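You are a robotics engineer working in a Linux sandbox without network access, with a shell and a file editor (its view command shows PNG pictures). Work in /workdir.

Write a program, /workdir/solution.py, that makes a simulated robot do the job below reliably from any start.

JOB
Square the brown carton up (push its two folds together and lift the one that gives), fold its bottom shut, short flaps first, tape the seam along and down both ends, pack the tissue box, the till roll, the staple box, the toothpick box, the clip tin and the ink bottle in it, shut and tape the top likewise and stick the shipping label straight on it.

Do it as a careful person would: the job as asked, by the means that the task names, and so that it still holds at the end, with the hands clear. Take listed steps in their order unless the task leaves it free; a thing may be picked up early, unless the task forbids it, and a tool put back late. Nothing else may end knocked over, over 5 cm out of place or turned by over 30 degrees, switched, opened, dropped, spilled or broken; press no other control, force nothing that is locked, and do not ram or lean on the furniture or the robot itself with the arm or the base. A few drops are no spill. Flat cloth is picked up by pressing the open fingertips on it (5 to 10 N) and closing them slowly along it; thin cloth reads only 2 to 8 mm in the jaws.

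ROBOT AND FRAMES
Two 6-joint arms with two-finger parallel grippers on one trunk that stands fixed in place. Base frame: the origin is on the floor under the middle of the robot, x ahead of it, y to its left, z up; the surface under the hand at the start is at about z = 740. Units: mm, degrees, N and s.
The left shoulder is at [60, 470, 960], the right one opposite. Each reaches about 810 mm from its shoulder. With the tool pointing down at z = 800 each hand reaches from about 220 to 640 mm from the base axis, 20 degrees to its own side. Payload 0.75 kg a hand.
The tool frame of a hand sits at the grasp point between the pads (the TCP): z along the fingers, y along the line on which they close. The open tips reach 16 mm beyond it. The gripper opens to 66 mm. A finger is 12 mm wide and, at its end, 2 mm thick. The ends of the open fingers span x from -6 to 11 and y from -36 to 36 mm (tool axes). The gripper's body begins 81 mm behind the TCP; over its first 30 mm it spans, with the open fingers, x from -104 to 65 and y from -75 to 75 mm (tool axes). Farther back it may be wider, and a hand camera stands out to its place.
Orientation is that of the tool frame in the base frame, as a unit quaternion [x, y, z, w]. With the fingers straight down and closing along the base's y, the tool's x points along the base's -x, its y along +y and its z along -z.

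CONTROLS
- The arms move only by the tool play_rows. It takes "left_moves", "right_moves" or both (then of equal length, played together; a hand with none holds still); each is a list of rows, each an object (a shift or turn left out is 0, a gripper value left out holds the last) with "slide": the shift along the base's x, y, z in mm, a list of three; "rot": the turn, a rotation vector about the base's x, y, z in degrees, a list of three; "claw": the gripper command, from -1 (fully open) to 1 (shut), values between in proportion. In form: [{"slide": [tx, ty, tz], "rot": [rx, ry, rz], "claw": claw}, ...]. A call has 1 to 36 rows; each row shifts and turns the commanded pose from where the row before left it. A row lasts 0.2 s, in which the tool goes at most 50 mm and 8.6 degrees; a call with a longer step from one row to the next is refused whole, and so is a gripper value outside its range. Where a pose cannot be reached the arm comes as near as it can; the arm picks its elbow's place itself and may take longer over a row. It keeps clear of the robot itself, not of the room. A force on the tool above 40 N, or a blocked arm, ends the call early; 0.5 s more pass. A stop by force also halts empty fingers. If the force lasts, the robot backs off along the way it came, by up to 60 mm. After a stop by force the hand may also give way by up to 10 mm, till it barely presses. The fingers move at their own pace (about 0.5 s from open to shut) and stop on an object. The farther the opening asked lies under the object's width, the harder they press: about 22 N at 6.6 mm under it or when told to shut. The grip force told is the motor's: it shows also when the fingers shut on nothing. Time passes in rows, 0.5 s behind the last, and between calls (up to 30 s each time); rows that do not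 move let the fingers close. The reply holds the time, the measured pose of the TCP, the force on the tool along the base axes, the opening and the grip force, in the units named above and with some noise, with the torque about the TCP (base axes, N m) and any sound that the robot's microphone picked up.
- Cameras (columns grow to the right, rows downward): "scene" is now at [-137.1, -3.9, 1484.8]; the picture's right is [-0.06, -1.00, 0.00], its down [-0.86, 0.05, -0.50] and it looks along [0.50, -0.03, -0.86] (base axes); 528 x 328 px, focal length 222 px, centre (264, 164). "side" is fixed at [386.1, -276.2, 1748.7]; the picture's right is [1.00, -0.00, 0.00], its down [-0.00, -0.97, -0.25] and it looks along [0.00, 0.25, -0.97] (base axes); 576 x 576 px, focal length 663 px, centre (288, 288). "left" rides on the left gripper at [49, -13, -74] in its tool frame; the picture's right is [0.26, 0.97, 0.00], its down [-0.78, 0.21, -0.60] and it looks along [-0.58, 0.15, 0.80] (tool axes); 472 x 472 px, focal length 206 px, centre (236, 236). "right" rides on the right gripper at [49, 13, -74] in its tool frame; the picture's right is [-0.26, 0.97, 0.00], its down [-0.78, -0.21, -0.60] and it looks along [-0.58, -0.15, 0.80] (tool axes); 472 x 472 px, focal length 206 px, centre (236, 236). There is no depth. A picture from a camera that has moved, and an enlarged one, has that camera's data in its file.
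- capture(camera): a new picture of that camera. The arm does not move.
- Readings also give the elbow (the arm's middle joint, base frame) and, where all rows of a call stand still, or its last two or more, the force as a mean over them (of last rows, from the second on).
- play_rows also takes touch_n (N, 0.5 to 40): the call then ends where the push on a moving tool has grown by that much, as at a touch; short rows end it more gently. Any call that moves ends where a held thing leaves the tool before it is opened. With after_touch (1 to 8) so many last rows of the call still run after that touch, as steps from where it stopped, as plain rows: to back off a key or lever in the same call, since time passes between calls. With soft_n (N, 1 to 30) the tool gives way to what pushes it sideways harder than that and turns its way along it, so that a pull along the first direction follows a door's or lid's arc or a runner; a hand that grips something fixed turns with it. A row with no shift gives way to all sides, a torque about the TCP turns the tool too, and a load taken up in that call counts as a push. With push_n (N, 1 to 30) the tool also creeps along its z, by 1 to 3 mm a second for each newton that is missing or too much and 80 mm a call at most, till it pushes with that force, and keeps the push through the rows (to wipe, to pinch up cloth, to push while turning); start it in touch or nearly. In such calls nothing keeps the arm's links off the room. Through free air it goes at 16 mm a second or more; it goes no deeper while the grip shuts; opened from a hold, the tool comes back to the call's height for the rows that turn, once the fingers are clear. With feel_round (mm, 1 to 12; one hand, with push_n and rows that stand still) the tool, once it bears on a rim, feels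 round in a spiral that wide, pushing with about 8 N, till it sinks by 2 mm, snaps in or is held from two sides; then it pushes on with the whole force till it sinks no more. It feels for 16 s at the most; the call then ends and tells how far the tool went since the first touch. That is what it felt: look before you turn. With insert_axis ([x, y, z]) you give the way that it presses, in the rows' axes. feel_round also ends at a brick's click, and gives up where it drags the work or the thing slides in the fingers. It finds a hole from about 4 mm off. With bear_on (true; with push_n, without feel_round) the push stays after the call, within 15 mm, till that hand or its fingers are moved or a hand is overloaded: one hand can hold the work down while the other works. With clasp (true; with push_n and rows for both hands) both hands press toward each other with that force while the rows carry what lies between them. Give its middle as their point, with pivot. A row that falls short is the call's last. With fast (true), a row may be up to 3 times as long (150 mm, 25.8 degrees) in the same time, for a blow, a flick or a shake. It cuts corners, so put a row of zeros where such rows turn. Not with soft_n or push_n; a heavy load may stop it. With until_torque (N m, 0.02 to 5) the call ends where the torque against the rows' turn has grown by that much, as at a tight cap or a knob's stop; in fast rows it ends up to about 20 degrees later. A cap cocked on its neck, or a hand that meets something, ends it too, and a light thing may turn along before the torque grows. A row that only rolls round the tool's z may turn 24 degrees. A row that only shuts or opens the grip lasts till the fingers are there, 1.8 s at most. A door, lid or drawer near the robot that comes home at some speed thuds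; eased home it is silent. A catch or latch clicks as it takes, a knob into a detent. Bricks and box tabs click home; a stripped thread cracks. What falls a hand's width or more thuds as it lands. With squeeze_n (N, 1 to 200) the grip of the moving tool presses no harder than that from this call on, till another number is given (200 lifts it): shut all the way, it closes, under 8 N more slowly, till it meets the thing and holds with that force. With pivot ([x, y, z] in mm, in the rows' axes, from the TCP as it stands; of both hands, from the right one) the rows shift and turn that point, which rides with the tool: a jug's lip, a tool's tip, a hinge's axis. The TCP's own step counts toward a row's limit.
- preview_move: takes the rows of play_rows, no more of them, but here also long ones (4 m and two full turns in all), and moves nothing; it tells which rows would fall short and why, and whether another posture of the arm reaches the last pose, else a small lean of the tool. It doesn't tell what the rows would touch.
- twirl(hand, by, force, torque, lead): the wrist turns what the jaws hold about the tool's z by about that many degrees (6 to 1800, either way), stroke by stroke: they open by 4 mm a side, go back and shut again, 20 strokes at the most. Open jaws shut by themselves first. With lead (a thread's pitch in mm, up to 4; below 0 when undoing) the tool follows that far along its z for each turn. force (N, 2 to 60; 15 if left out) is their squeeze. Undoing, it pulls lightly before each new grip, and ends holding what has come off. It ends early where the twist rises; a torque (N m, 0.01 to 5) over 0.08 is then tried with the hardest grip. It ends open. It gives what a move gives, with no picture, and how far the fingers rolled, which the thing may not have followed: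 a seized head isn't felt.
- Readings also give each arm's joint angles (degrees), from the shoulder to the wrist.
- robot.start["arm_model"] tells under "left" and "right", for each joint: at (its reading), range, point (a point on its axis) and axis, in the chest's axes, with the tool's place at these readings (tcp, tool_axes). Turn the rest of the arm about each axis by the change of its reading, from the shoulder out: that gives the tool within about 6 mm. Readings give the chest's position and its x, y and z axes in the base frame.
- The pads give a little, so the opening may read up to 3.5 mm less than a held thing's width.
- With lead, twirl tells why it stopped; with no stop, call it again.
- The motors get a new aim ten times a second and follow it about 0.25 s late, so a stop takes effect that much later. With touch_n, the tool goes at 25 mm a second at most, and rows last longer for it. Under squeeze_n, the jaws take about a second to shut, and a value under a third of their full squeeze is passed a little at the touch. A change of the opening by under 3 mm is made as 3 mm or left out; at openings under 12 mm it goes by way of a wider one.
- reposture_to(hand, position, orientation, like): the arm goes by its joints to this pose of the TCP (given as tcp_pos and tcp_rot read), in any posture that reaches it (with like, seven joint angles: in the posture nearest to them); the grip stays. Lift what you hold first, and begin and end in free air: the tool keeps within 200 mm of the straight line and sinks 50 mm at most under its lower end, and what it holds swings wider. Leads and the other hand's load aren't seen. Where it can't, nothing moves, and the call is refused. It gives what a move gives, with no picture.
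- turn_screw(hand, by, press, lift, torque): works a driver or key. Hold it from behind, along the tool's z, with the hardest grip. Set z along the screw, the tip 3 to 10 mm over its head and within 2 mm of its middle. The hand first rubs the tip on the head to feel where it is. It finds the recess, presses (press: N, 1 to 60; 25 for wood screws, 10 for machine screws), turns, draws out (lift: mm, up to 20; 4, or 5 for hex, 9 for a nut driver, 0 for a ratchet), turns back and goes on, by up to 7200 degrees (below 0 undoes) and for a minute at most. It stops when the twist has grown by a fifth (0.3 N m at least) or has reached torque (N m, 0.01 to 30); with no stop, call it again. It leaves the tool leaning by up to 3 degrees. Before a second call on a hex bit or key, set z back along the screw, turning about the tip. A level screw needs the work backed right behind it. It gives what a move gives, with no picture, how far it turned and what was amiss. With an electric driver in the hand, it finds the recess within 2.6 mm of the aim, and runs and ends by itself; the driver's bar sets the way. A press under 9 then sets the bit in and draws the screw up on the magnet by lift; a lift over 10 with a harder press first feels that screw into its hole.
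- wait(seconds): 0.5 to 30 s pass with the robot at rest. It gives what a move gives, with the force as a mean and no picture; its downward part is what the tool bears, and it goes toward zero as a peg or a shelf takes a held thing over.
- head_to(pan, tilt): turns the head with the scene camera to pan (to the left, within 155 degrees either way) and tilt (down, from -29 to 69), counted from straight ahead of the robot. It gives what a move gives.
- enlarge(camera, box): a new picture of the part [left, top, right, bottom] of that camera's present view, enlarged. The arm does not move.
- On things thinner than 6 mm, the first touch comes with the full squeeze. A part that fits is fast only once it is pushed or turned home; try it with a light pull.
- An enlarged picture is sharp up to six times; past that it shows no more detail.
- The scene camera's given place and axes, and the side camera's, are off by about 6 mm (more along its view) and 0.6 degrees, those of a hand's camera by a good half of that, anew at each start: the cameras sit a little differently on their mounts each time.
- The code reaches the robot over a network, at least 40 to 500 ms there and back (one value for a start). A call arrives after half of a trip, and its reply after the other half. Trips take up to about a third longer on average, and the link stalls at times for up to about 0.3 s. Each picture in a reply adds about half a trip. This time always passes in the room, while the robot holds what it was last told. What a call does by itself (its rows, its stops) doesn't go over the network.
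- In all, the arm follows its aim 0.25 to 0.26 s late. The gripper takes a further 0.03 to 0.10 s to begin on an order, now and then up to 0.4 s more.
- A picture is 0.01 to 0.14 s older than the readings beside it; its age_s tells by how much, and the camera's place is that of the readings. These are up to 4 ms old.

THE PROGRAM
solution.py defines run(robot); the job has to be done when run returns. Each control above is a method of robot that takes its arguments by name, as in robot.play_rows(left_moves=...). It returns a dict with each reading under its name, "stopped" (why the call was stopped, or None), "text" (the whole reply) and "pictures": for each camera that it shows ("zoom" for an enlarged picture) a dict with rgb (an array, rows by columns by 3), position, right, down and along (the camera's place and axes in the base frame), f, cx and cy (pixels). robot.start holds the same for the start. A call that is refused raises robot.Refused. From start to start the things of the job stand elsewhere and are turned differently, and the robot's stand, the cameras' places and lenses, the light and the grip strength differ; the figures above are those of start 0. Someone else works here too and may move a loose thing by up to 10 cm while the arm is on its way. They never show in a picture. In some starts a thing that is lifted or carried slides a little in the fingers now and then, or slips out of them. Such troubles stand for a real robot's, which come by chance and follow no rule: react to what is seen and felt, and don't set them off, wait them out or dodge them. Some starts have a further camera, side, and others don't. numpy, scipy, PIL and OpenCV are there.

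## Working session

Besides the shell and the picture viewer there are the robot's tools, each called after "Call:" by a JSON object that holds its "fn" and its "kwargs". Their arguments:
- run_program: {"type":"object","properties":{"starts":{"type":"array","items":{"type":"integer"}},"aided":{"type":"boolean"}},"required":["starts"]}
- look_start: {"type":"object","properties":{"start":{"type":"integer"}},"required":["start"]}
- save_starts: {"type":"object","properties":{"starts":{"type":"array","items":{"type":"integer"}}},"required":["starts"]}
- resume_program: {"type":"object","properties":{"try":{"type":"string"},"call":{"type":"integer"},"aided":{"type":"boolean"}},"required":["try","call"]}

Start 0 reads:
clock: 0.0
left_tcp_pos: [368.9, 196.7, 996.0]
left_tcp_rot: [0.001, 1.0, 0.007, -0.009]
left_wrist_force: [-0.4, -0.3, -0.5]
left_ft_torque: [-0.02, -0.01, -0.01]
left_opening: 65.9
left_gripper_force: 0.1
left_joint angles: [41.5, 12.0, 0.0, 86.8, 0.0, 82.6, 41.3]
left_elbow: [149.9, 390.0, 1241.0]
right_tcp_pos: [271.8, -97.0, 1082.7]
right_tcp_rot: [-0.004, 1.0, -0.008, -0.006]
right_wrist_force: [-0.4, -0.1, -0.4]
right_ft_torque: [0.0, -0.01, 0.02]
right_opening: 65.9
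right_gripper_force: 0.1
right_joint angles: [60.4, 15.4, 0.0, 65.2, 0.1, 100.6, 59.8]
right_elbow: [127.9, -351.1, 1233.1]
chest position: [0.1, -0.0, 959.9]
chest axes: [[1.0, -0.0001, 0.0], [0.0001, 1.0, 0.0], [0.0, 0.0, 1.0]]
head pan, tilt: [-3.2, 59.7]
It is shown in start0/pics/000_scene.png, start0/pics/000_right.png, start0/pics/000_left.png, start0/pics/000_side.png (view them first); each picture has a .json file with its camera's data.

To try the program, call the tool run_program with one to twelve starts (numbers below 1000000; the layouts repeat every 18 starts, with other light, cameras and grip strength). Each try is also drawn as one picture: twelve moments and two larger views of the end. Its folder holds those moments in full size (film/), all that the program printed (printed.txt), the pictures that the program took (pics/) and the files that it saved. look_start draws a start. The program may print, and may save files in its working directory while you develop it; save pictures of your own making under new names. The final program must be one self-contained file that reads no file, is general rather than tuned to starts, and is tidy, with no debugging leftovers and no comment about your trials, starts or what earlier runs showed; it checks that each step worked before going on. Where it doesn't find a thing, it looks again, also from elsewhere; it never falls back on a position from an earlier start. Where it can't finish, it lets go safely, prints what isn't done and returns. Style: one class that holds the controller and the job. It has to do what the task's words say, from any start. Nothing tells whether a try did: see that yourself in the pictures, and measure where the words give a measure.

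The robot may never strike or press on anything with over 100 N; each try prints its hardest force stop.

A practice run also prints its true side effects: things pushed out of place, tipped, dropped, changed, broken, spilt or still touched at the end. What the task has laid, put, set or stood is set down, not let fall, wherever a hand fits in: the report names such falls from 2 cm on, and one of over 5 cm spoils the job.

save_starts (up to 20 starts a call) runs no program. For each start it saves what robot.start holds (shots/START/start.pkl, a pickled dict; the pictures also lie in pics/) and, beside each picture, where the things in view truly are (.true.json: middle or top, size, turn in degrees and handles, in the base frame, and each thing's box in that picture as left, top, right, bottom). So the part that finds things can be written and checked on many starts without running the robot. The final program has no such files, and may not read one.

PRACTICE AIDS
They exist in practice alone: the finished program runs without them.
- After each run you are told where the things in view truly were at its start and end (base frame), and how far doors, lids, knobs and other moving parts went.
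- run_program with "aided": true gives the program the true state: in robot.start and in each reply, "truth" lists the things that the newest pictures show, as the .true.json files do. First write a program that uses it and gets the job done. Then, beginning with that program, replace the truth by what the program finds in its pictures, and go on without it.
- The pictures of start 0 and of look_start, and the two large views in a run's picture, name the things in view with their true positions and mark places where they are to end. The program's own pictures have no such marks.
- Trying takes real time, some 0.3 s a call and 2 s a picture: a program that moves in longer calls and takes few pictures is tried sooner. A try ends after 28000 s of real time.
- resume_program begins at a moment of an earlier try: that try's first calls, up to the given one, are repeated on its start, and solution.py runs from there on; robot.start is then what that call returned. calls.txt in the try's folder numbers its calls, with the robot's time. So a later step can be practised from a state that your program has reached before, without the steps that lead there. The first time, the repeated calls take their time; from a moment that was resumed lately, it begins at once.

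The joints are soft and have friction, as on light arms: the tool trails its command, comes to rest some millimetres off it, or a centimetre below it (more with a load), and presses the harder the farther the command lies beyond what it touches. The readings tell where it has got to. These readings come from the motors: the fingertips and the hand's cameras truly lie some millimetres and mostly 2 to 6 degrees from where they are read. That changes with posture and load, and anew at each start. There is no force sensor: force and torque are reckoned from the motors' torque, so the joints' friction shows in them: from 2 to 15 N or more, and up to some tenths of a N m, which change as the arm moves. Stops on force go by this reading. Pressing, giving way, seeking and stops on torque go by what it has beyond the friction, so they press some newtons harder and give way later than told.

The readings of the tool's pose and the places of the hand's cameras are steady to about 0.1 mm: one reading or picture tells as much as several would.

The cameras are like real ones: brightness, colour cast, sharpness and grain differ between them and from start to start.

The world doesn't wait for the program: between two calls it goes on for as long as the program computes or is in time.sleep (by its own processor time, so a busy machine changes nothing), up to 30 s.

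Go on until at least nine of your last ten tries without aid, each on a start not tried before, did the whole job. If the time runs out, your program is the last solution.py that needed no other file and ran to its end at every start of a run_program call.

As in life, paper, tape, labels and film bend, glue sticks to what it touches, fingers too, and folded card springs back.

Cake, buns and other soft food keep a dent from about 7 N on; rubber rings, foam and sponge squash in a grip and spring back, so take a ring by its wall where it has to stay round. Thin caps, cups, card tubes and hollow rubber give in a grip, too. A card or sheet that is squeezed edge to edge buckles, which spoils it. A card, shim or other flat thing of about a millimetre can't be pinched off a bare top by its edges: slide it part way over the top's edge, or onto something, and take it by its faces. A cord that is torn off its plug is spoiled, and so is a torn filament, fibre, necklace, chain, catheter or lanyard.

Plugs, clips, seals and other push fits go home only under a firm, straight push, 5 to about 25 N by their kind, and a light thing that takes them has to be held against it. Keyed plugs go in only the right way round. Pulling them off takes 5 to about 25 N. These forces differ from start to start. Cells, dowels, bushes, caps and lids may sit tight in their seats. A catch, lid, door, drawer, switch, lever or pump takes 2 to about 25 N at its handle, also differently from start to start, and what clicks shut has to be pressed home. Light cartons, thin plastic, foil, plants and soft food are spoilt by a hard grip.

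```bash
cd /workdir; ls -laR . | head -50; cat start0/pics/*.json; nproc; free -g; python3 -V; pip list 2>/dev/null
```

```text
.:
total 16
drwxr-xr-x  4 agent agent 4096 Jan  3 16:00 .
drwxr-xr-x 22 root  root  4096 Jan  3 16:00 ..
drwxr-xr-x  2 agent agent 4096 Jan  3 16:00 pics
drwxr-xr-x  3 agent agent 4096 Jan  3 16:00 start0

./pics:
total 8
drwxr-xr-x 2 agent agent 4096 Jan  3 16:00 .
drwxr-xr-x 4 agent agent 4096 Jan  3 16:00 ..

./start0:
total 12
drwxr-xr-x 3 agent agent 4096 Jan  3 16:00 .
drwxr-xr-x 4 agent agent 4096 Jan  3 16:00 ..
drwxr-xr-x 2 agent agent 4096 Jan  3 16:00 pics

./start0/pics:
total 1376
drwxr-xr-x 2 agent agent   4096 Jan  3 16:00 .
drwxr-xr-x 3 agent agent   4096 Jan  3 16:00 ..
-rw-r--r-- 1 agent agent    195 Jan  1  1970 000_left.json
-rw-r--r-- 1 agent agent 253877 Jan  1  1970 000_left.png
-rw-r--r-- 1 agent agent    198 Jan  1  1970 000_right.json
-rw-r--r-- 1 agent agent 361925 Jan  1  1970 000_right.png
-rw-r--r-- 1 agent agent    196 Jan  1  1970 000_scene.json
-rw-r--r-- 1 agent agent 241178 Jan  1  1970 000_scene.png
-rw-r--r-- 1 agent agent    194 Jan  1  1970 000_side.json
-rw-r--r-- 1 agent agent 523583 Jan  1  1970 000_side.png
{"position": [321.7, 182.7, 1069.3], "right": [-0.2545, 0.9669, 0.0188], "down": [0.7859, 0.1955, 0.5867], "along": [0.5636, 0.164, -0.8096], "f": 205.5, "cx": 236.0, "cy": 236.0, "age_s": 0.032}{"position": [224.5, -83.8, 1156.6], "right": [0.2469, 0.9689, -0.0184], "down": [0.7841, -0.1886, 0.5913], "along": [0.5695, -0.1605, -0.8062], "f": 205.5, "cx": 236.0, "cy": 236.0, "age_s": 0.042}{"position": [-137.1, -3.9, 1484.8], "right": [-0.0553, -0.9985, 0.0], "down": [-0.862, 0.0477, -0.5047], "along": [0.5039, -0.0279, -0.8633], "f": 221.7, "cx": 264.0, "cy": 164.0, "age_s": 0.033}{"position": [386.1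, -276.2, 1748.7], "right": [1.0, -0.0003, 0.0], "down": [-0.0003, -0.9679, -0.2512], "along": [0.0001, 0.2512, -0.9679], "f": 663.3, "cx": 288.0, "cy": 288.0, "age_s": 0.045}2
               total        used        free      shared  buff/cache   available
Mem:               3           0           3           0           0           3
Swap:              0           0           0
Python 3.13.15
```

View /workdir/start0/pics/000_scene.png

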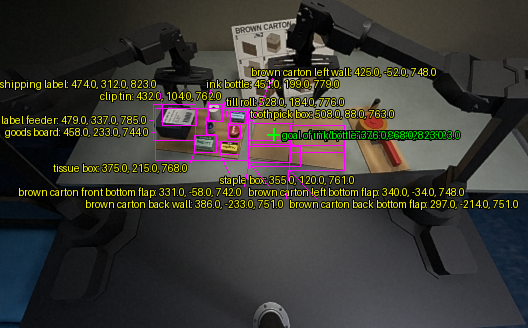

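View /workdir/start0/pics/000_side.png

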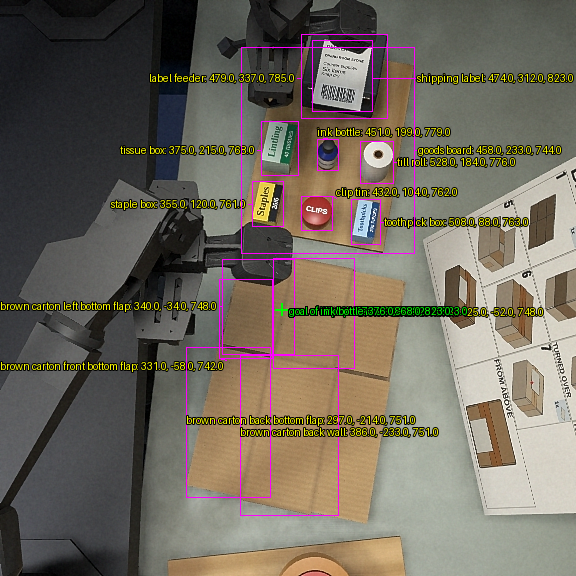

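View /workdir/start0/pics/000_left.png

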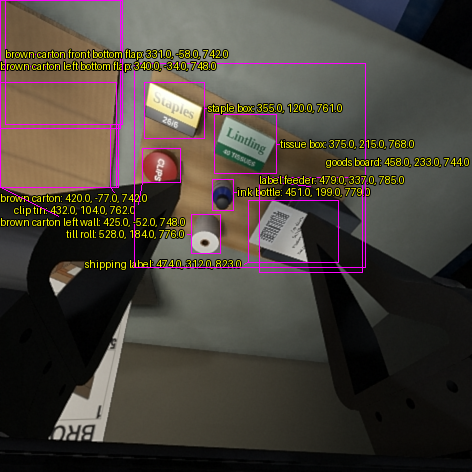

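View /workdir/start0/pics/000_right.png

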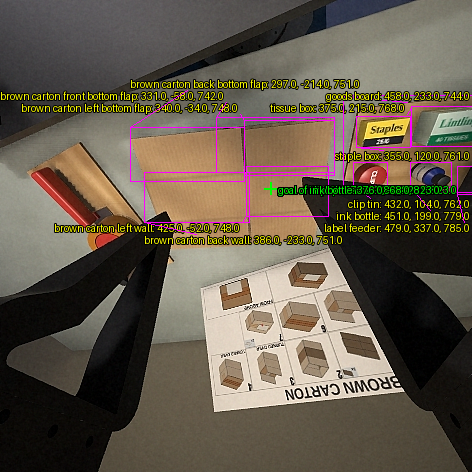

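Call:
{"fn": "save_starts", "kwargs": {"starts": [0,1,2,3,4,5,6,7,8,9,10,11,12,13,14,15,16,17]}}

```text
shots/0: start.pkl, pics/000_scene.true.json, pics/000_right.true.json, pics/000_left.true.json, pics/000_side.true.json
shots/1: start.pkl, pics/000_scene.true.json, pics/000_right.true.json, pics/000_left.true.json, pics/000_side.true.json
shots/2: start.pkl, pics/000_scene.true.json, pics/000_right.true.json, pics/000_left.true.json, pics/000_side.true.json
shots/3: start.pkl, pics/000_scene.true.json, pics/000_right.true.json, pics/000_left.true.json, pics/000_side.true.json
shots/4: start.pkl, pics/000_scene.true.json, pics/000_right.true.json, pics/000_left.true.json, pics/000_side.true.json
shots/5: start.pkl, pics/000_scene.true.json, pics/000_right.true.json, pics/000_left.true.json, pics/000_side.true.json
shots/6: start.pkl, pics/000_scene.true.json, pics/000_right.true.json, pics/000_left.true.json, pics/000_side.true.json
shots/7: start.pkl, pics/000_scene.true.json, pics/000_right.true.json, pics/000_left.true.json, pics/000_side.true.json
shots/8: start.pkl, pics/000_scene.true.json, pics/000_right.true.json, pics/000_left.true.json, pics/000_side.true.json
shots/9: start.pkl, pics/000_scene.true.json, pics/000_right.true.json, pics/000_left.true.json, pics/000_side.true.json
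shots/10: start.pkl, pics/000_scene.true.json, pics/000_right.true.json, pics/000_left.true.json, pics/000_side.true.json
shots/11: start.pkl, pics/000_scene.true.json, pics/000_right.true.json, pics/000_left.true.json, pics/000_side.true.json
shots/12: start.pkl, pics/000_scene.true.json, pics/000_right.true.json, pics/000_left.true.json, pics/000_side.true.json
shots/13: start.pkl, pics/000_scene.true.json, pics/000_right.true.json, pics/000_left.true.json, pics/000_side.true.json
shots/14: start.pkl, pics/000_scene.true.json, pics/000_right.true.json, pics/000_left.true.json, pics/000_side.true.json
shots/15: start.pkl, pics/000_scene.true.json, pics/000_right.true.json, pics/000_left.true.json, pics/000_side.true.json
shots/16: start.pkl, pics/000_scene.true.json, pics/000_right.true.json, pics/000_left.true.json, pics/000_side.true.json
shots/17: start.pkl, pics/000_scene.true.json, pics/000_right.true.json, pics/000_left.true.json, pics/000_side.true.json
```

Call:
{"fn": "look_start", "kwargs": {"start": 1}}

```text
clock: 0.0
left_tcp_pos: [314.8, 161.2, 1048.8]
left_tcp_rot: [0.003, 1.0, 0.008, -0.007]
left_wrist_force: [0.3, -0.2, -0.4]
left_ft_torque: [-0.01, 0.0, 0.02]
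left_opening: 66.0
left_gripper_force: 0.0
left_joint angles: [50.4, 8.8, 0.0, 81.0, 0.0, 91.4, 50.1]
left_elbow: [127.0, 389.1, 1246.9]
right_tcp_pos: [333.7, -113.7, 1049.0]
right_tcp_rot: [-0.004, 1.0, -0.01, -0.007]
right_wrist_force: [-0.4, 0.5, 0.9]
right_ft_torque: [-0.04, 0.01, -0.01]
right_opening: 66.0
right_gripper_force: 0.0
right_joint angles: [52.4, 19.3, 0.0, 66.0, 0.0, 96.2, 52.0]
right_elbow: [154.8, -346.9, 1223.9]
chest position: [-0.0, -0.1, 960.0]
chest axes: [[1.0, 0.0, 0.0], [0.0, 1.0, 0.0], [0.0, 0.0, 1.0]]
head pan, tilt: [-5.8, 60.6]
pictures: runs/002_start1/pics/000_scene.png, runs/002_start1/pics/000_right.png, runs/002_start1/pics/000_left.png, runs/002_start1/pics/000_side.png
```

```bash
cd /workdir; python3 - <<'E'
import pickle,json
s=pickle.load(open('shots/0/start.pkl','rb'))
for k,v in s.items():
    if k=='pictures':
        for c,p in v.items(): print(c,{a:(b if a!='rgb' else b.shape) for a,b in p.items()})
    else: print(k,':',v)
for c in ['scene','side','left','right']:
    print(c); 
    d=json.load(open(f'shots/0/pics/000_{c}.true.json'))
    for t in (d if isinstance(d,list) else [d]): print(t)
E
ls shots/0/pics; python3 -c "import cv2,scipy,numpy,PIL;print(cv2.__version__,scipy.__version__,numpy.__version__,PIL.__version__)"; python3 -c "import matplotlib"; python3 -c "import torch"; python3 -c "import mujoco"; which gcc g++
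```

```text
stopped : None
text : clock: 0.0
left_tcp_pos: [368.9, 196.7, 996.0]
left_tcp_rot: [0.001, 1.0, 0.007, -0.009]
left_wrist_force: [-0.4, -0.3, -0.5]
left_ft_torque: [-0.02, -0.01, -0.01]
left_opening: 65.9
left_gripper_force: 0.1
left_joint angles: [41.5, 12.0, 0.0, 86.8, 0.0, 82.6, 41.3]
left_elbow: [149.9, 390.0, 1241.0]
right_tcp_pos: [271.8, -97.0, 1082.7]
right_tcp_rot: [-0.004, 1.0, -0.008, -0.006]
right_wrist_force: [-0.4, -0.1, -0.4]
right_ft_torque: [0.0, -0.01, 0.02]
right_opening: 65.9
right_gripper_force: 0.1
right_joint angles: [60.4, 15.4, 0.0, 65.2, 0.1, 100.6, 59.8]
right_elbow: [127.9, -351.1, 1233.1]
chest position: [0.1, -0.0, 959.9]
chest axes: [[1.0, -0.0001, 0.0], [0.0001, 1.0, 0.0], [0.0, 0.0, 1.0]]
head pan, tilt: [-3.2, 59.7]
clock : 0.0
left_tcp_pos : [368.9, 196.7, 996.0]
left_tcp_rot : [0.001, 1.0, 0.007, -0.009]
left_wrist_force : [-0.4, -0.3, -0.5]
left_ft_torque : [-0.02, -0.01, -0.01]
left_opening : 65.9
left_gripper_force : 0.1
left_joint angles : [41.5, 12.0, 0.0, 86.8, 0.0, 82.6, 41.3]
left_elbow : [149.9, 390.0, 1241.0]
right_tcp_pos : [271.8, -97.0, 1082.7]
right_tcp_rot : [-0.004, 1.0, -0.008, -0.006]
right_wrist_force : [-0.4, -0.1, -0.4]
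right_ft_torque : [0.0, -0.01, 0.02]
right_opening : 65.9
right_gripper_force : 0.1
right_joint angles : [60.4, 15.4, 0.0, 65.2, 0.1, 100.6, 59.8]
right_elbow : [127.9, -351.1, 1233.1]
chest position : [0.1, -0.0, 959.9]
chest axes : [[1.0, -0.0001, 0.0], [0.0001, 1.0, 0.0], [0.0, 0.0, 1.0]]
head pan, tilt : [-3.2, 59.7]
scene {'position': array([-137.1,   -3.9, 1484.8]), 'right': array([-0.0553, -0.9985,  0.    ]), 'down': array([-0.862 ,  0.0477, -0.5047]), 'along': array([ 0.5039, -0.0279, -0.8633]), 'f': 221.7, 'cx': 264.0, 'cy': 164.0, 'age_s': 0.033, 'rgb': (328, 528, 3)}
right {'position': array([ 224.5,  -83.8, 1156.6]), 'right': array([ 0.2469,  0.9689, -0.0184]), 'down': array([ 0.7841, -0.1886,  0.5913]), 'along': array([ 0.5695, -0.1605, -0.8062]), 'f': 205.5, 'cx': 236.0, 'cy': 236.0, 'age_s': 0.042, 'rgb': (472, 472, 3)}
left {'position': array([ 321.7,  182.7, 1069.3]), 'right': array([-0.2545,  0.9669,  0.0188]), 'down': array([0.7859, 0.1955, 0.5867]), 'along': array([ 0.5636,  0.164 , -0.8096]), 'f': 205.5, 'cx': 236.0, 'cy': 236.0, 'age_s': 0.032, 'rgb': (472, 472, 3)}
side {'position': array([ 386.1, -276.2, 1748.7]), 'right': array([ 1.e+00, -3.e-04,  0.e+00]), 'down': array([-3.000e-04, -9.679e-01, -2.512e-01]), 'along': array([ 1.000e-04,  2.512e-01, -9.679e-01]), 'f': 663.3, 'cx': 288.0, 'cy': 288.0, 'age_s': 0.045, 'rgb': (576, 576, 3)}
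arm_model : {'left': {'at': [41.48, 11.96, 0.0, 86.75, 0.05, 82.62, 41.33], 'range': [[-175.0, 175.0], [-104.0, 70.0], [0.0, 0.0], [2.0, 178.0], [-175.0, 175.0], [-105.0, 126.0], [-175.0, 175.0]], 'point': [[60.0, 470.0, -48.1], [60.0, 470.0, 0.0], [60.0, 470.0, 0.0], [150.2, 390.2, 281.2], [298.3, 259.3, 250.9], [372.4, 193.8, 235.7], [370.5, 195.4, 131.0]], 'axis': [[0.0, 0.0, -1.0], [0.6624, 0.7492, 0.0], [0.0, 0.0, 0.0], [0.6624, 0.7492, 0.0], [-0.7405, 0.6547, 0.1514], [0.6623, 0.7493, -0.0008], [0.0179, -0.0147, 0.9997]], 'slides': [False, False, False, False, False, False, False], 'tcp': [368.9, 196.8, 36.0], 'tool_axes': [[-0.9999, 0.0016, 0.0171], [0.0018, 0.9999, 0.0146], [-0.0171, 0.0147, -0.9997]]}, 'right': {'at': [60.35, 15.41, 0.0, 65.17, 0.14, 100.59, 59.83], 'range': [[-175.0, 175.0], [-104.0, 70.0], [0.0, 0.0], [2.0, 178.0], [-175.0, 175.0], [-105.0, 126.0], [-175.0, 175.0]], 'point': [[60.0, -470.0, -48.0], [60.0, -470.0, 0.0], [60.0, -470.0, 0.0], [127.8, -350.8, 273.4], [225.4, -179.4, 306.1], [274.2, -93.6, 322.5], [273.0, -95.4, 217.8]], 'axis': [[0.0, 0.0, 1.0], [-0.8691, 0.4947, 0.0], [0.0, 0.0, 0.0], [-0.8691, 0.4947, 0.0], [0.488, 0.8573, 0.1637], [-0.8693, 0.4943, 0.0024], [-0.0122, -0.0165, -0.9998]], 'slides': [False, False, False, False, False, False, False], 'tcp': [271.9, -96.9, 122.8], 'tool_axes': [[-0.9999, -0.0086, 0.0115], [-0.0088, 0.9998, -0.0164], [-0.0114, -0.0165, -0.9998]]}}
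scene
{'time_s': 0.0, 'things': [{'name': 'brown carton', 'centre': [420.0, -77.0, 742.0], 'size': [210.0, 101.0, 4.0], 'yaw': -102.0, 'tilt': 0, 'foot_top_z': [740.0, 743.0]}, {'name': 'tissue box', 'centre': [375.0, 215.0, 768.0], 'size': [70.0, 46.0, 40.0], 'yaw': 78.0, 'tilt': 0, 'foot_top_z': [748.0, 788.0], 'box': [194, 135, 216, 152]}, {'name': 'brown carton inside', 'top': [376.0, -68.0, 823.0], 'size': [198.0, 148.0], 'yaw': -102.0}, {'name': 'till roll', 'centre': [528.0, 184.0, 776.0], 'size': [45.0, 45.0, 57.0], 'yaw': -12.0, 'tilt': 0, 'foot_top_z': [748.0, 805.0], 'box': [208, 104, 222, 121]}, {'name': 'staple box', 'centre': [355.0, 120.0, 761.0], 'size': [64.0, 38.0, 26.0], 'yaw': 78.0, 'tilt': 0, 'foot_top_z': [748.0, 774.0], 'box': [220, 141, 239, 154]}, {'name': 'toothpick box', 'centre': [508.0, 88.0, 763.0], 'size': [60.0, 34.0, 30.0], 'yaw': 78.0, 'tilt': 0, 'foot_top_z': [748.0, 778.0], 'box': [230, 111, 246, 123]}, {'name': 'clip tin', 'centre': [432.0, 104.0, 762.0], 'size': [48.0, 47.0, 28.0], 'yaw': -12.0, 'tilt': 0, 'foot_top_z': [748.0, 776.0], 'box': [228, 125, 240, 138]}, {'name': 'ink bottle', 'centre': [451.0, 199.0, 779.0], 'size': [32.0, 31.0, 63.0], 'yaw': -12.0, 'tilt': 0, 'foot_top_z': [748.0, 811.0], 'box': [206, 120, 215, 134]}, {'name': 'shipping label', 'centre': [474.0, 312.0, 823.0], 'size': [76.0, 114.0, 0.0], 'yaw': -12.0, 'tilt': 0, 'foot_top_z': [822.0, 824.0], 'box': [162, 108, 196, 125]}, {'name': 'goods board', 'centre': [458.0, 233.0, 744.0], 'size': [230.0, 340.0, 8.0], 'yaw': -12.0, 'tilt': 0, 'foot_top_z': [740.0, 748.0], 'box': [155, 108, 248, 160]}, {'name': 'label feeder', 'centre': [479.0, 337.0, 785.0], 'size': [120.0, 118.0, 75.0], 'yaw': -12.0, 'tilt': 0, 'foot_top_z': [748.0, 823.0], 'box': [153, 104, 195, 140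]}, {'name': 'brown carton left bottom flap', 'centre': [340.0, -34.0, 748.0], 'handles': [[303.0, -52.0, 749.0]], 'moves': 'turns', 'axis': [-0.21, -0.98, 0.03], 'pivot': [380.0, -43.0, 748.0], 'now': 0.0, 'shut_open': [90.0, 0.0], 'box': [248, 140, 290, 162]}, {'name': 'brown carton front bottom flap', 'centre': [331.0, -58.0, 742.0], 'handles': [[306.0, -18.0, 742.0]], 'moves': 'turns', 'axis': [0.21, 0.98, 0.0], 'pivot': [370.0, -66.0, 742.0], 'now': 0.0, 'shut_open': [90.0, 0.0], 'box': [248, 146, 300, 166]}, {'name': 'brown carton back bottom flap', 'centre': [297.0, -214.0, 751.0], 'handles': [[258.0, -241.0, 751.0]], 'moves': 'turns', 'axis': [-0.21, -0.98, 0.0], 'pivot': [337.0, -223.0, 751.0], 'now': 0.0, 'shut_open': [90.0, 0.0], 'box': [289, 145, 344, 170]}, {'name': 'brown carton left wall', 'centre': [425.0, -52.0, 748.0], 'moves': 'turns', 'axis': [-0.98, 0.21, 0.0], 'pivot': [408.0, -131.0, 749.0], 'now': 2.0, 'shut_open': [90.0, 0.0], 'box': [251, 123, 293, 144]}, {'name': 'brown carton back wall', 'centre': [386.0, -233.0, 751.0], 'moves': 'turns', 'axis': [-0.98, 0.21, 0.0], 'pivot': [364.0, -336.0, 749.0], 'now': 178.0, 'shut_open': [90.0, 0.0], 'box': [290, 125, 344, 152]}]}
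side
{'time_s': 0.0, 'things': [{'name': 'brown carton', 'centre': [420.0, -77.0, 742.0], 'size': [210.0, 101.0, 4.0], 'yaw': -102.0, 'tilt': 0, 'foot_top_z': [740.0, 743.0]}, {'name': 'tissue box', 'centre': [375.0, 215.0, 768.0], 'size': [70.0, 46.0, 40.0], 'yaw': 78.0, 'tilt': 0, 'foot_top_z': [748.0, 788.0], 'box': [261, 121, 298, 175]}, {'name': 'brown carton inside', 'top': [376.0, -68.0, 823.0], 'size': [198.0, 148.0], 'yaw': -102.0}, {'name': 'till roll', 'centre': [528.0, 184.0, 776.0], 'size': [45.0, 45.0, 57.0], 'yaw': -12.0, 'tilt': 0, 'foot_top_z': [748.0, 805.0], 'box': [360, 141, 393, 183]}, {'name': 'staple box', 'centre': [355.0, 120.0, 761.0], 'size': [64.0, 38.0, 26.0], 'yaw': 78.0, 'tilt': 0, 'foot_top_z': [748.0, 774.0], 'box': [252, 181, 283, 226]}, {'name': 'toothpick box', 'centre': [508.0, 88.0, 763.0], 'size': [60.0, 34.0, 30.0], 'yaw': 78.0, 'tilt': 0, 'foot_top_z': [748.0, 778.0], 'box': [351, 199, 380, 244]}, {'name': 'clip tin', 'centre': [432.0, 104.0, 762.0], 'size': [48.0, 47.0, 28.0], 'yaw': -12.0, 'tilt': 0, 'foot_top_z': [748.0, 776.0], 'box': [301, 196, 332, 230]}, {'name': 'ink bottle', 'centre': [451.0, 199.0, 779.0], 'size': [32.0, 31.0, 63.0], 'yaw': -12.0, 'tilt': 0, 'foot_top_z': [748.0, 811.0], 'box': [317, 139, 338, 170]}, {'name': 'shipping label', 'centre': [474.0, 312.0, 823.0], 'size': [76.0, 114.0, 0.0], 'yaw': -12.0, 'tilt': 0, 'foot_top_z': [822.0, 824.0], 'box': [312, 40, 372, 111]}, {'name': 'goods board', 'centre': [458.0, 233.0, 744.0], 'size': [230.0, 340.0, 8.0], 'yaw': -12.0, 'tilt': 0, 'foot_top_z': [740.0, 748.0], 'box': [241, 47, 414, 253]}, {'name': 'label feeder', 'centre': [479.0, 337.0, 785.0], 'size': [120.0, 118.0, 75.0], 'yaw': -12.0, 'tilt': 0, 'foot_top_z': [748.0, 823.0], 'box': [301, 34, 387, 118]},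 {'name': 'brown carton left bottom flap', 'centre': [340.0, -34.0, 748.0], 'handles': [[303.0, -52.0, 749.0]], 'moves': 'turns', 'axis': [-0.21, -0.98, 0.03], 'pivot': [380.0, -43.0, 748.0], 'now': 0.0, 'shut_open': [90.0, 0.0], 'box': [222, 259, 294, 354]}, {'name': 'brown carton front bottom flap', 'centre': [331.0, -58.0, 742.0], 'handles': [[306.0, -18.0, 742.0]], 'moves': 'turns', 'axis': [0.21, 0.98, 0.0], 'pivot': [370.0, -66.0, 742.0], 'now': 0.0, 'shut_open': [90.0, 0.0], 'box': [219, 279, 272, 358]}, {'name': 'brown carton back bottom flap', 'centre': [297.0, -214.0, 751.0], 'handles': [[258.0, -241.0, 751.0]], 'moves': 'turns', 'axis': [-0.21, -0.98, 0.0], 'pivot': [337.0, -223.0, 751.0], 'now': 0.0, 'shut_open': [90.0, 0.0], 'box': [186, 347, 270, 497]}, {'name': 'brown carton left wall', 'centre': [425.0, -52.0, 748.0], 'moves': 'turns', 'axis': [-0.98, 0.21, 0.0], 'pivot': [408.0, -131.0, 749.0], 'now': 2.0, 'shut_open': [90.0, 0.0], 'box': [273, 258, 354, 368]}, {'name': 'brown carton back wall', 'centre': [386.0, -233.0, 751.0], 'moves': 'turns', 'axis': [-0.98, 0.21, 0.0], 'pivot': [364.0, -336.0, 749.0], 'now': 178.0, 'shut_open': [90.0, 0.0], 'box': [240, 355, 338, 515]}]}
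left
{'time_s': 0.0, 'things': [{'name': 'brown carton', 'centre': [420.0, -77.0, 742.0], 'size': [210.0, 101.0, 4.0], 'yaw': -102.0, 'tilt': 0, 'foot_top_z': [740.0, 743.0], 'box': [110, 124, 118, 187]}, {'name': 'tissue box', 'centre': [375.0, 215.0, 768.0], 'size': [70.0, 46.0, 40.0], 'yaw': 78.0, 'tilt': 0, 'foot_top_z': [748.0, 788.0], 'box': [214, 114, 276, 173]}, {'name': 'brown carton inside', 'top': [376.0, -68.0, 823.0], 'size': [198.0, 148.0], 'yaw': -102.0}, {'name': 'till roll', 'centre': [528.0, 184.0, 776.0], 'size': [45.0, 45.0, 57.0], 'yaw': -12.0, 'tilt': 0, 'foot_top_z': [748.0, 805.0], 'box': [191, 214, 220, 253]}, {'name': 'staple box', 'centre': [355.0, 120.0, 761.0], 'size': [64.0, 38.0, 26.0], 'yaw': 78.0, 'tilt': 0, 'foot_top_z': [748.0, 774.0], 'box': [144, 82, 204, 138]}, {'name': 'toothpick box', 'centre': [508.0, 88.0, 763.0], 'size': [60.0, 34.0, 30.0], 'yaw': 78.0, 'tilt': 0, 'foot_top_z': [748.0, 778.0]}, {'name': 'clip tin', 'centre': [432.0, 104.0, 762.0], 'size': [48.0, 47.0, 28.0], 'yaw': -12.0, 'tilt': 0, 'foot_top_z': [748.0, 776.0], 'box': [142, 148, 180, 182]}, {'name': 'ink bottle', 'centre': [451.0, 199.0, 779.0], 'size': [32.0, 31.0, 63.0], 'yaw': -12.0, 'tilt': 0, 'foot_top_z': [748.0, 811.0], 'box': [212, 179, 233, 210]}, {'name': 'shipping label', 'centre': [474.0, 312.0, 823.0], 'size': [76.0, 114.0, 0.0], 'yaw': -12.0, 'tilt': 0, 'foot_top_z': [822.0, 824.0], 'box': [248, 200, 338, 262]}, {'name': 'goods board', 'centre': [458.0, 233.0, 744.0], 'size': [230.0, 340.0, 8.0], 'yaw': -12.0, 'tilt': 0, 'foot_top_z': [740.0, 748.0], 'box': [134, 63, 365, 267]}, {'name': 'label feeder', 'centre': [479.0, 337.0, 785.0], 'size': [120.0, 118.0, 75.0], 'yaw': -12.0, 'tilt': 0, 'foot_top_z': [748.0, 823.0], 'box': [259, 177, 362, 272]},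 {'name': 'brown carton left bottom flap', 'centre': [340.0, -34.0, 748.0], 'handles': [[303.0, -52.0, 749.0]], 'moves': 'turns', 'axis': [-0.21, -0.98, 0.03], 'pivot': [380.0, -43.0, 748.0], 'now': 0.0, 'shut_open': [90.0, 0.0], 'box': [0, 0, 120, 128]}, {'name': 'brown carton front bottom flap', 'centre': [331.0, -58.0, 742.0], 'handles': [[306.0, -18.0, 742.0]], 'moves': 'turns', 'axis': [0.21, 0.98, 0.0], 'pivot': [370.0, -66.0, 742.0], 'now': 0.0, 'shut_open': [90.0, 0.0], 'box': [5, 0, 122, 124]}, {'name': 'brown carton back bottom flap', 'centre': [297.0, -214.0, 751.0], 'handles': [[258.0, -241.0, 751.0]], 'moves': 'turns', 'axis': [-0.21, -0.98, 0.0], 'pivot': [337.0, -223.0, 751.0], 'now': 0.0, 'shut_open': [90.0, 0.0]}, {'name': 'brown carton left wall', 'centre': [425.0, -52.0, 748.0], 'moves': 'turns', 'axis': [-0.98, 0.21, 0.0], 'pivot': [408.0, -131.0, 749.0], 'now': 2.0, 'shut_open': [90.0, 0.0], 'box': [0, 82, 116, 187]}, {'name': 'brown carton back wall', 'centre': [386.0, -233.0, 751.0], 'moves': 'turns', 'axis': [-0.98, 0.21, 0.0], 'pivot': [364.0, -336.0, 749.0], 'now': 178.0, 'shut_open': [90.0, 0.0]}]}
right
{'time_s': 0.0, 'things': [{'name': 'brown carton', 'centre': [420.0, -77.0, 742.0], 'size': [210.0, 101.0, 4.0], 'yaw': -102.0, 'tilt': 0, 'foot_top_z': [740.0, 743.0]}, {'name': 'tissue box', 'centre': [375.0, 215.0, 768.0], 'size': [70.0, 46.0, 40.0], 'yaw': 78.0, 'tilt': 0, 'foot_top_z': [748.0, 788.0], 'box': [411, 106, 472, 146]}, {'name': 'brown carton inside', 'top': [376.0, -68.0, 823.0], 'size': [198.0, 148.0], 'yaw': -102.0}, {'name': 'till roll', 'centre': [528.0, 184.0, 776.0], 'size': [45.0, 45.0, 57.0], 'yaw': -12.0, 'tilt': 0, 'foot_top_z': [748.0, 805.0]}, {'name': 'staple box', 'centre': [355.0, 120.0, 761.0], 'size': [64.0, 38.0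, 26.0], 'yaw': 78.0, 'tilt': 0, 'foot_top_z': [748.0, 774.0], 'box': [356, 116, 410, 147]}, {'name': 'toothpick box', 'centre': [508.0, 88.0, 763.0], 'size': [60.0, 34.0, 30.0], 'yaw': 78.0, 'tilt': 0, 'foot_top_z': [748.0, 778.0]}, {'name': 'clip tin', 'centre': [432.0, 104.0, 762.0], 'size': [48.0, 47.0, 28.0], 'yaw': -12.0, 'tilt': 0, 'foot_top_z': [748.0, 776.0], 'box': [353, 162, 387, 185]}, {'name': 'ink bottle', 'centre': [451.0, 199.0, 779.0], 'size': [32.0, 31.0, 63.0], 'yaw': -12.0, 'tilt': 0, 'foot_top_z': [748.0, 811.0], 'box': [410, 162, 451, 187]}, {'name': 'shipping label', 'centre': [474.0, 312.0, 823.0], 'size': [76.0, 114.0, 0.0], 'yaw': -12.0, 'tilt': 0, 'foot_top_z': [822.0, 824.0]}, {'name': 'goods board', 'centre': [458.0, 233.0, 744.0], 'size': [230.0, 340.0, 8.0], 'yaw': -12.0, 'tilt': 0, 'foot_top_z': [740.0, 748.0], 'box': [343, 95, 472, 192]}, {'name': 'label feeder', 'centre': [479.0, 337.0, 785.0], 'size': [120.0, 118.0, 75.0], 'yaw': -12.0, 'tilt': 0, 'foot_top_z': [748.0, 823.0], 'box': [457, 166, 472, 194]}, {'name': 'brown carton left bottom flap', 'centre': [340.0, -34.0, 748.0], 'handles': [[303.0, -52.0, 749.0]], 'moves': 'turns', 'axis': [-0.21, -0.98, 0.03], 'pivot': [380.0, -43.0, 748.0], 'now': 0.0, 'shut_open': [90.0, 0.0], 'box': [244, 120, 334, 175]}, {'name': 'brown carton front bottom flap', 'centre': [331.0, -58.0, 742.0], 'handles': [[306.0, -18.0, 742.0]], 'moves': 'turns', 'axis': [0.21, 0.98, 0.0], 'pivot': [370.0, -66.0, 742.0], 'now': 0.0, 'shut_open': [90.0, 0.0], 'box': [216, 117, 334, 172]}, {'name': 'brown carton back bottom flap', 'centre': [297.0, -214.0, 751.0], 'handles': [[258.0, -241.0, 751.0]], 'moves': 'turns', 'axis': [-0.21, -0.98, 0.0], 'pivot': [337.0, -223.0, 751.0], 'now': 0.0, 'shut_open': [90.0, 0.0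], 'box': [130, 127, 244, 181]}, {'name': 'brown carton left wall', 'centre': [425.0, -52.0, 748.0], 'moves': 'turns', 'axis': [-0.98, 0.21, 0.0], 'pivot': [408.0, -131.0, 749.0], 'now': 2.0, 'shut_open': [90.0, 0.0], 'box': [246, 166, 328, 216]}, {'name': 'brown carton back wall', 'centre': [386.0, -233.0, 751.0], 'moves': 'turns', 'axis': [-0.98, 0.21, 0.0], 'pivot': [364.0, -336.0, 749.0], 'now': 178.0, 'shut_open': [90.0, 0.0], 'box': [144, 172, 249, 222]}]}
000_left.json
000_left.png
000_left.true.json
000_right.json
000_right.png
000_right.true.json
000_scene.json
000_scene.png
000_scene.true.json
000_side.json
000_side.png
000_side.true.json
4.12.0 1.16.1 2.3.5 12.3.0Traceback (most recent call last):
  File "<string>", line 1, in <module>
    import matplotlib
ModuleNotFoundError: No module named 'matplotlib'
Traceback (most recent call last):
  File "<string>", line 1, in <module>
    import torch
ModuleNotFoundError: No module named 'torch'
which: no gcc in (/usr/local/sbin:/usr/local/bin:/usr/sbin:/usr/bin:/sbin:/bin)
which: no g++ in (/usr/local/sbin:/usr/local/bin:/usr/sbin:/usr/bin:/sbin:/bin)
```

```bash
cd /workdir; mkdir -p tools out; cat > tools/ov.py <<'E'
import pickle,json,numpy as np,cv2
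rows=[]
for s in range(18):
    st=pickle.load(open(f'shots/{s}/start.pkl','rb'))
    th={}
    for c in st['pictures']:
        for t in json.load(open(f'shots/{s}/pics/000_{c}.true.json'))['things']: th[t['name']]=t
    print(s,list(st['pictures']),st['chest position'],st['head pan, tilt'],st['left_tcp_pos'],st['right_tcp_pos'], [round(p['f']) for p in st['pictures'].values()])
    for n,t in th.items():
        if 'flap' in n or 'wall' in n: continue
        print('   ',n,t.get('centre',t.get('top')),t.get('size'),t.get('yaw'))
    rows.append(st['pictures']['scene']['rgb'])
im=np.vstack([np.hstack(rows[i*3:i*3+3]) for i in range(6)])
cv2.imwrite('out/ov.png',im[:,:,::-1])
E
python3 tools/ov.py | head -150
```

```text
0 ['scene', 'right', 'left', 'side'] [0.1, -0.0, 959.9] [-3.2, 59.7] [368.9, 196.7, 996.0] [271.8, -97.0, 1082.7] [222, 206, 206, 663]
    brown carton [420.0, -77.0, 742.0] [210.0, 101.0, 4.0] -102.0
    tissue box [375.0, 215.0, 768.0] [70.0, 46.0, 40.0] 78.0
    brown carton inside [376.0, -68.0, 823.0] [198.0, 148.0] -102.0
    till roll [528.0, 184.0, 776.0] [45.0, 45.0, 57.0] -12.0
    staple box [355.0, 120.0, 761.0] [64.0, 38.0, 26.0] 78.0
    toothpick box [508.0, 88.0, 763.0] [60.0, 34.0, 30.0] 78.0
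    clip tin [432.0, 104.0, 762.0] [48.0, 47.0, 28.0] -12.0
    ink bottle [451.0, 199.0, 779.0] [32.0, 31.0, 63.0] -12.0
    shipping label [474.0, 312.0, 823.0] [76.0, 114.0, 0.0] -12.0
    goods board [458.0, 233.0, 744.0] [230.0, 340.0, 8.0] -12.0
    label feeder [479.0, 337.0, 785.0] [120.0, 118.0, 75.0] -12.0
1 ['scene', 'right', 'left', 'side'] [-0.0, -0.1, 960.0] [-5.8, 60.6] [314.8, 161.2, 1048.8] [333.7, -113.7, 1049.0] [264, 206, 206, 487]
    tissue box [415.0, 258.0, 768.0] [70.0, 46.0, 40.0] 2.0
    brown carton inside [443.0, -63.0, 823.0] [198.0, 148.0] -111.0
    till roll [421.0, 102.0, 776.0] [45.0, 45.0, 57.0] -88.0
    staple box [319.0, 254.0, 761.0] [64.0, 38.0, 26.0] 2.0
    toothpick box [325.0, 98.0, 763.0] [60.0, 34.0, 30.0] 2.0
    clip tin [322.0, 176.0, 762.0] [48.0, 47.0, 28.0] -88.0
    ink bottle [418.0, 180.0, 779.0] [32.0, 31.0, 63.0] -88.0
    shipping label [533.0, 184.0, 823.0] [76.0, 114.0, 0.0] -88.0
    goods board [453.0, 181.0, 744.0] [230.0, 340.0, 8.0] -88.0
    label feeder [559.0, 185.0, 785.0] [120.0, 118.0, 75.0] -88.0
2 ['scene', 'right', 'left', 'side'] [-0.1, 0.0, 959.9] [2.4, 44.6] [272.8, 97.1, 1065.0] [361.3, -209.0, 1002.6] [227, 206, 206, 529]
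    tissue box [403.0, 194.0, 768.0] [70.0, 46.0, 40.0] 1.0
    brown carton inside [397.0, -146.0, 823.0] [198.0, 148.0] -102.0
    till roll [406.0, 38.0, 776.0] [45.0, 45.0, 57.0] -89.0
    staple box [306.0, 192.0, 761.0] [64.0, 38.0, 26.0] 1.0
    toothpick box [309.0, 36.0, 763.0] [60.0, 34.0, 30.0] 1.0
    clip tin [308.0, 114.0, 762.0] [48.0, 47.0, 28.0] -89.0
    ink bottle [405.0, 116.0, 779.0] [32.0, 31.0, 63.0] -89.0
    shipping label [520.0, 118.0, 823.0] [76.0, 114.0, 0.0] -89.0
3 ['scene', 'right', 'left', 'side'] [0.0, 0.1, 960.1] [21.3, 56.6] [361.6, 209.3, 1018.1] [345.2, -65.8, 1009.9] [222, 206, 206, 502]
    tissue box [451.0, 301.0, 768.0] [70.0, 46.0, 40.0] -5.0
    brown carton inside [417.0, -31.0, 823.0] [198.0, 148.0] -90.0
    till roll [438.0, 145.0, 776.0] [45.0, 45.0, 57.0] -95.0
    staple box [354.0, 308.0, 761.0] [64.0, 38.0, 26.0] -5.0
    toothpick box [341.0, 153.0, 763.0] [60.0, 34.0, 30.0] -5.0
    clip tin [348.0, 231.0, 762.0] [48.0, 47.0, 28.0] -95.0
    ink bottle [444.0, 223.0, 779.0] [32.0, 31.0, 63.0] -95.0
    shipping label [559.0, 213.0, 823.0] [76.0, 114.0, 0.0] -95.0
    goods board [479.0, 220.0, 744.0] [230.0, 340.0, 8.0] -95.0
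    label feeder [585.0, 211.0, 785.0] [120.0, 118.0, 75.0] -95.0
4 ['scene', 'right', 'left', 'side'] [-0.1, 0.0, 960.0] [0.9, 50.4] [450.3, 304.7, 988.9] [280.0, -67.1, 1046.2] [220, 206, 206, 778]
    brown carton [517.0, -65.0, 742.0] [210.0, 101.0, 4.0] -78.0
    tissue box [396.0, 193.0, 768.0] [70.0, 46.0, 40.0] 96.0
    brown carton inside [474.0, -75.0, 823.0] [198.0, 148.0] -78.0
    till roll [551.0, 209.0, 776.0] [45.0, 45.0, 57.0] 6.0
    staple box [406.0, 97.0, 761.0] [64.0, 38.0, 26.0] 96.0
    toothpick box [561.0, 112.0, 763.0] [60.0, 34.0, 30.0] 96.0
    clip tin [483.0, 105.0, 762.0] [48.0, 47.0, 28.0] 6.0
    ink bottle [474.0, 201.0, 779.0] [32.0, 31.0, 63.0] 6.0
    shipping label [462.0, 315.0, 823.0] [76.0, 114.0, 0.0] 6.0
    label feeder [460.0, 341.0, 785.0] [120.0, 118.0, 75.0] 6.0
    goods board [470.0, 236.0, 744.0] [230.0, 340.0, 8.0] 6.0
5 ['scene', 'right', 'left', 'side'] [0.1, 0.2, 959.9] [-9.2, 57.0] [336.2, 110.4, 1016.9] [262.9, -120.7, 1090.1] [258, 206, 206, 791]
    tissue box [482.0, 43.0, 768.0] [70.0, 46.0, 40.0] -178.0
    brown carton inside [445.0, -181.0, 823.0] [198.0, 148.0] -91.0
    till roll [477.0, 199.0, 776.0] [45.0, 45.0, 57.0] 92.0
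    staple box [579.0, 46.0, 761.0] [64.0, 38.0, 26.0] -178.0
    toothpick box [574.0, 202.0, 763.0] [60.0, 34.0, 30.0] -178.0
    clip tin [576.0, 124.0, 762.0] [48.0, 47.0, 28.0] 92.0
    ink bottle [479.0, 121.0, 779.0] [32.0, 31.0, 63.0] 92.0
    shipping label [365.0, 117.0, 823.0] [76.0, 114.0, 0.0] 92.0
    label feeder [339.0, 116.0, 785.0] [120.0, 118.0, 75.0] 92.0
    goods board [445.0, 119.0, 744.0] [230.0, 340.0, 8.0] 92.0
6 ['scene', 'right', 'left', 'side'] [0.1, 0.1, 960.0] [-5.0, 46.5] [323.5, 143.8, 1021.6] [268.8, -106.5, 1068.9] [207, 206, 206, 466]
    brown carton [451.0, -121.0, 742.0] [210.0, 101.0, 4.0] -82.0
    tissue box [427.0, 228.0, 768.0] [70.0, 46.0, 40.0] 2.0
    brown carton inside [407.0, -127.0, 823.0] [198.0, 148.0] -82.0
    till roll [433.0, 73.0, 776.0] [45.0, 45.0, 57.0] -88.0
    staple box [330.0, 225.0, 761.0] [64.0, 38.0, 26.0] 2.0
    toothpick box [336.0, 69.0, 763.0] [60.0, 34.0, 30.0] 2.0
    clip tin [333.0, 147.0, 762.0] [48.0, 47.0, 28.0] -88.0
    ink bottle [430.0, 150.0, 779.0] [32.0, 31.0, 63.0] -88.0
    shipping label [545.0, 155.0, 823.0] [76.0, 114.0, 0.0] -88.0
    goods board [465.0, 152.0, 744.0] [230.0, 340.0, 8.0] -88.0
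    label feeder [571.0, 156.0, 785.0] [120.0, 118.0, 75.0] -88.0
7 ['scene', 'right', 'left', 'side'] [-0.1, -0.2, 959.9] [16.1, 49.2] [375.5, 183.7, 995.3] [333.4, -114.9, 1014.5] [230, 206, 206, 471]
    brown carton [503.0, -136.0, 742.0] [210.0, 101.0, 4.0] -98.0
    tissue box [421.0, 195.0, 768.0] [70.0, 46.0, 40.0] 68.0
    brown carton inside [458.0, -129.0, 823.0] [198.0, 148.0] -98.0
    till roll [565.0, 136.0, 776.0] [45.0, 45.0, 57.0] -22.0
    staple box [384.0, 105.0, 761.0] [64.0, 38.0, 26.0] 68.0
    toothpick box [529.0, 46.0, 763.0] [60.0, 34.0, 30.0] 68.0
    clip tin [456.0, 76.0, 762.0] [48.0, 47.0, 28.0] -22.0
    ink bottle [493.0, 166.0, 779.0] [32.0, 31.0, 63.0] -22.0
    shipping label [536.0, 272.0, 823.0] [76.0, 114.0, 0.0] -22.0
    goods board [506.0, 198.0, 744.0] [230.0, 340.0, 8.0] -22.0
    label feeder [546.0, 296.0, 785.0] [120.0, 118.0, 75.0] -22.0
8 ['scene', 'right', 'left', 'side'] [0.2, 0.1, 959.8] [-1.8, 46.5] [325.7, 139.0, 1058.6] [271.8, -99.1, 1072.1] [261, 206, 206, 464]
    tissue box [524.0, 239.0, 768.0] [70.0, 46.0, 40.0] -23.0
    brown carton inside [447.0, -123.0, 823.0] [198.0, 148.0] -94.0
    till roll [465.0, 95.0, 776.0] [45.0, 45.0, 57.0] -113.0
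    staple box [435.0, 276.0, 761.0] [64.0, 38.0, 26.0] -23.0
    toothpick box [375.0, 132.0, 763.0] [60.0, 34.0, 30.0] -23.0
    clip tin [405.0, 204.0, 762.0] [48.0, 47.0, 28.0] -113.0
    ink bottle [495.0, 167.0, 779.0] [32.0, 31.0, 63.0] -113.0
    shipping label [601.0, 123.0, 823.0] [76.0, 114.0, 0.0] -113.0
    goods board [527.0, 154.0, 744.0] [230.0, 340.0, 8.0] -113.0
    label feeder [625.0, 113.0, 785.0] [120.0, 118.0, 75.0] -113.0
9 ['scene', 'right', 'left', 'side'] [-0.1, -0.0, 960.0] [-13.5, 41.5] [289.9, 749.2, 976.3] [333.3, -113.8, 994.4] [198, 206, 206, 425]
    tissue box [557.0, 157.0, 768.0] [70.0, 46.0, 40.0] -172.0
    brown carton inside [406.0, -89.0, 823.0] [198.0, 148.0] -72.0
    till roll [536.0, 312.0, 776.0] [45.0, 45.0, 57.0] 98.0
    staple box [653.0, 170.0, 761.0] [64.0, 38.0, 26.0] -172.0
    toothpick box [632.0, 325.0, 763.0] [60.0, 34.0, 30.0] -172.0
    clip tin [642.0, 247.0, 762.0] [48.0, 47.0, 28.0] 98.0
    ink bottle [546.0, 234.0, 779.0] [32.0, 31.0, 63.0] 98.0
    shipping label [432.0, 219.0, 823.0] [76.0, 114.0, 0.0] 98.0
10 ['scene', 'right', 'left', 'side'] [0.0, 0.0, 959.9] [-2.3, 59.3] [322.5, 146.1, 997.3] [336.8, -101.7, 1029.4] [218, 206, 206, 760]
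    tissue box [453.0, 236.0, 768.0] [70.0, 46.0, 40.0] 7.0
    brown carton inside [436.0, -119.0, 823.0] [198.0, 148.0] -101.0
    till roll [473.0, 81.0, 776.0] [45.0, 45.0, 57.0] -83.0
    staple box [357.0, 224.0, 761.0] [64.0, 38.0, 26.0] 7.0
    toothpick box [377.0, 69.0, 763.0] [60.0, 34.0, 30.0] 7.0
    clip tin [367.0, 146.0, 762.0] [48.0, 47.0, 28.0] -83.0
    ink bottle [463.0, 159.0, 779.0] [32.0, 31.0, 63.0] -83.0
    shipping label [577.0, 173.0, 823.0] [76.0, 114.0, 0.0] -83.0
    goods board [498.0, 163.0, 744.0] [230.0, 340.0, 8.0] -83.0
    label feeder [603.0, 176.0, 785.0] [120.0, 118.0, 75.0] -83.0
11 ['scene', 'right', 'left', 'side'] [-0.0, 0.0, 960.2] [16.1, 54.6] [376.1, 181.9, 989.9] [314.2, -162.1, 1043.3] [200, 206, 206, 791]
    brown carton [515.0, -139.0, 742.0] [210.0, 101.0, 4.0] -98.0
    tissue box [579.0, 96.0, 768.0] [70.0, 46.0, 40.0] -159.0
    brown carton inside [471.0, -133.0, 823.0] [198.0, 148.0] -98.0
    till roll [523.0, 242.0, 776.0] [45.0, 45.0, 57.0] 111.0
    staple box [670.0, 131.0, 761.0] [64.0, 38.0, 26.0] -159.0
    toothpick box [614.0, 276.0, 763.0] [60.0, 34.0, 30.0] -159.0
    clip tin [642.0, 204.0, 762.0] [48.0, 47.0, 28.0] 111.0
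    ink bottle [551.0, 169.0, 779.0] [32.0, 31.0, 63.0] 111.0
    shipping label [444.0, 128.0, 823.0] [76.0, 114.0, 0.0] 111.0
    label feeder [420.0, 119.0, 785.0] [120.0, 118.0, 75.0] 111.0
    goods board [518.0, 156.0, 744.0] [230.0, 340.0, 8.0] 111.0
12 ['scene', 'right', 'left', 'side'] [0.1, -0.0, 960.1] [12.6, 60.2] [322.5, 146.4, 1035.8] [424.3, -255.2, 1002.7] [227, 206, 206, 525]
    tissue box [419.0, 192.0, 768.0] [70.0, 46.0, 40.0] 7.0
    brown carton inside [461.0, -133.0, 823.0] [198.0, 148.0] -83.0
    till roll [436.0, 37.0, 776.0] [45.0, 45.0, 57.0] -83.0
    staple box [322.0, 180.0, 761.0] [64.0, 38.0, 26.0] 7.0
    toothpick box [340.0, 25.0, 763.0] [60.0, 34.0, 30.0] 7.0
    clip tin [331.0, 103.0, 762.0] [48.0, 47.0, 28.0] -83.0
    ink bottle [427.0, 114.0, 779.0] [32.0, 31.0, 63.0] -83.0
    shipping label [542.0, 127.0, 823.0] [76.0, 114.0, 0.0] -83.0
    goods board [462.0, 118.0, 744.0] [230.0, 340.0, 8.0] -83.0
13 ['scene', 'right', 'left', 'side'] [-0.0, -0.1, 960.1] [-11.5, 42.8] [340.5, 701.4, 1055.1] [371.3, -190.8, 1002.1] [242, 206, 206, 733]
    tissue box [664.0, 107.0, 768.0] [70.0, 46.0, 40.0] -115.0
    brown carton inside [466.0, -198.0, 823.0] [198.0, 148.0] -99.0
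    till roll [522.0, 172.0, 776.0] [45.0, 45.0, 57.0] 155.0
    staple box [704.0, 195.0, 761.0] [64.0, 38.0, 26.0] -115.0
    toothpick box [563.0, 260.0, 763.0] [60.0, 34.0, 30.0] -115.0
    clip tin [634.0, 228.0, 762.0] [48.0, 47.0, 28.0] 155.0
```

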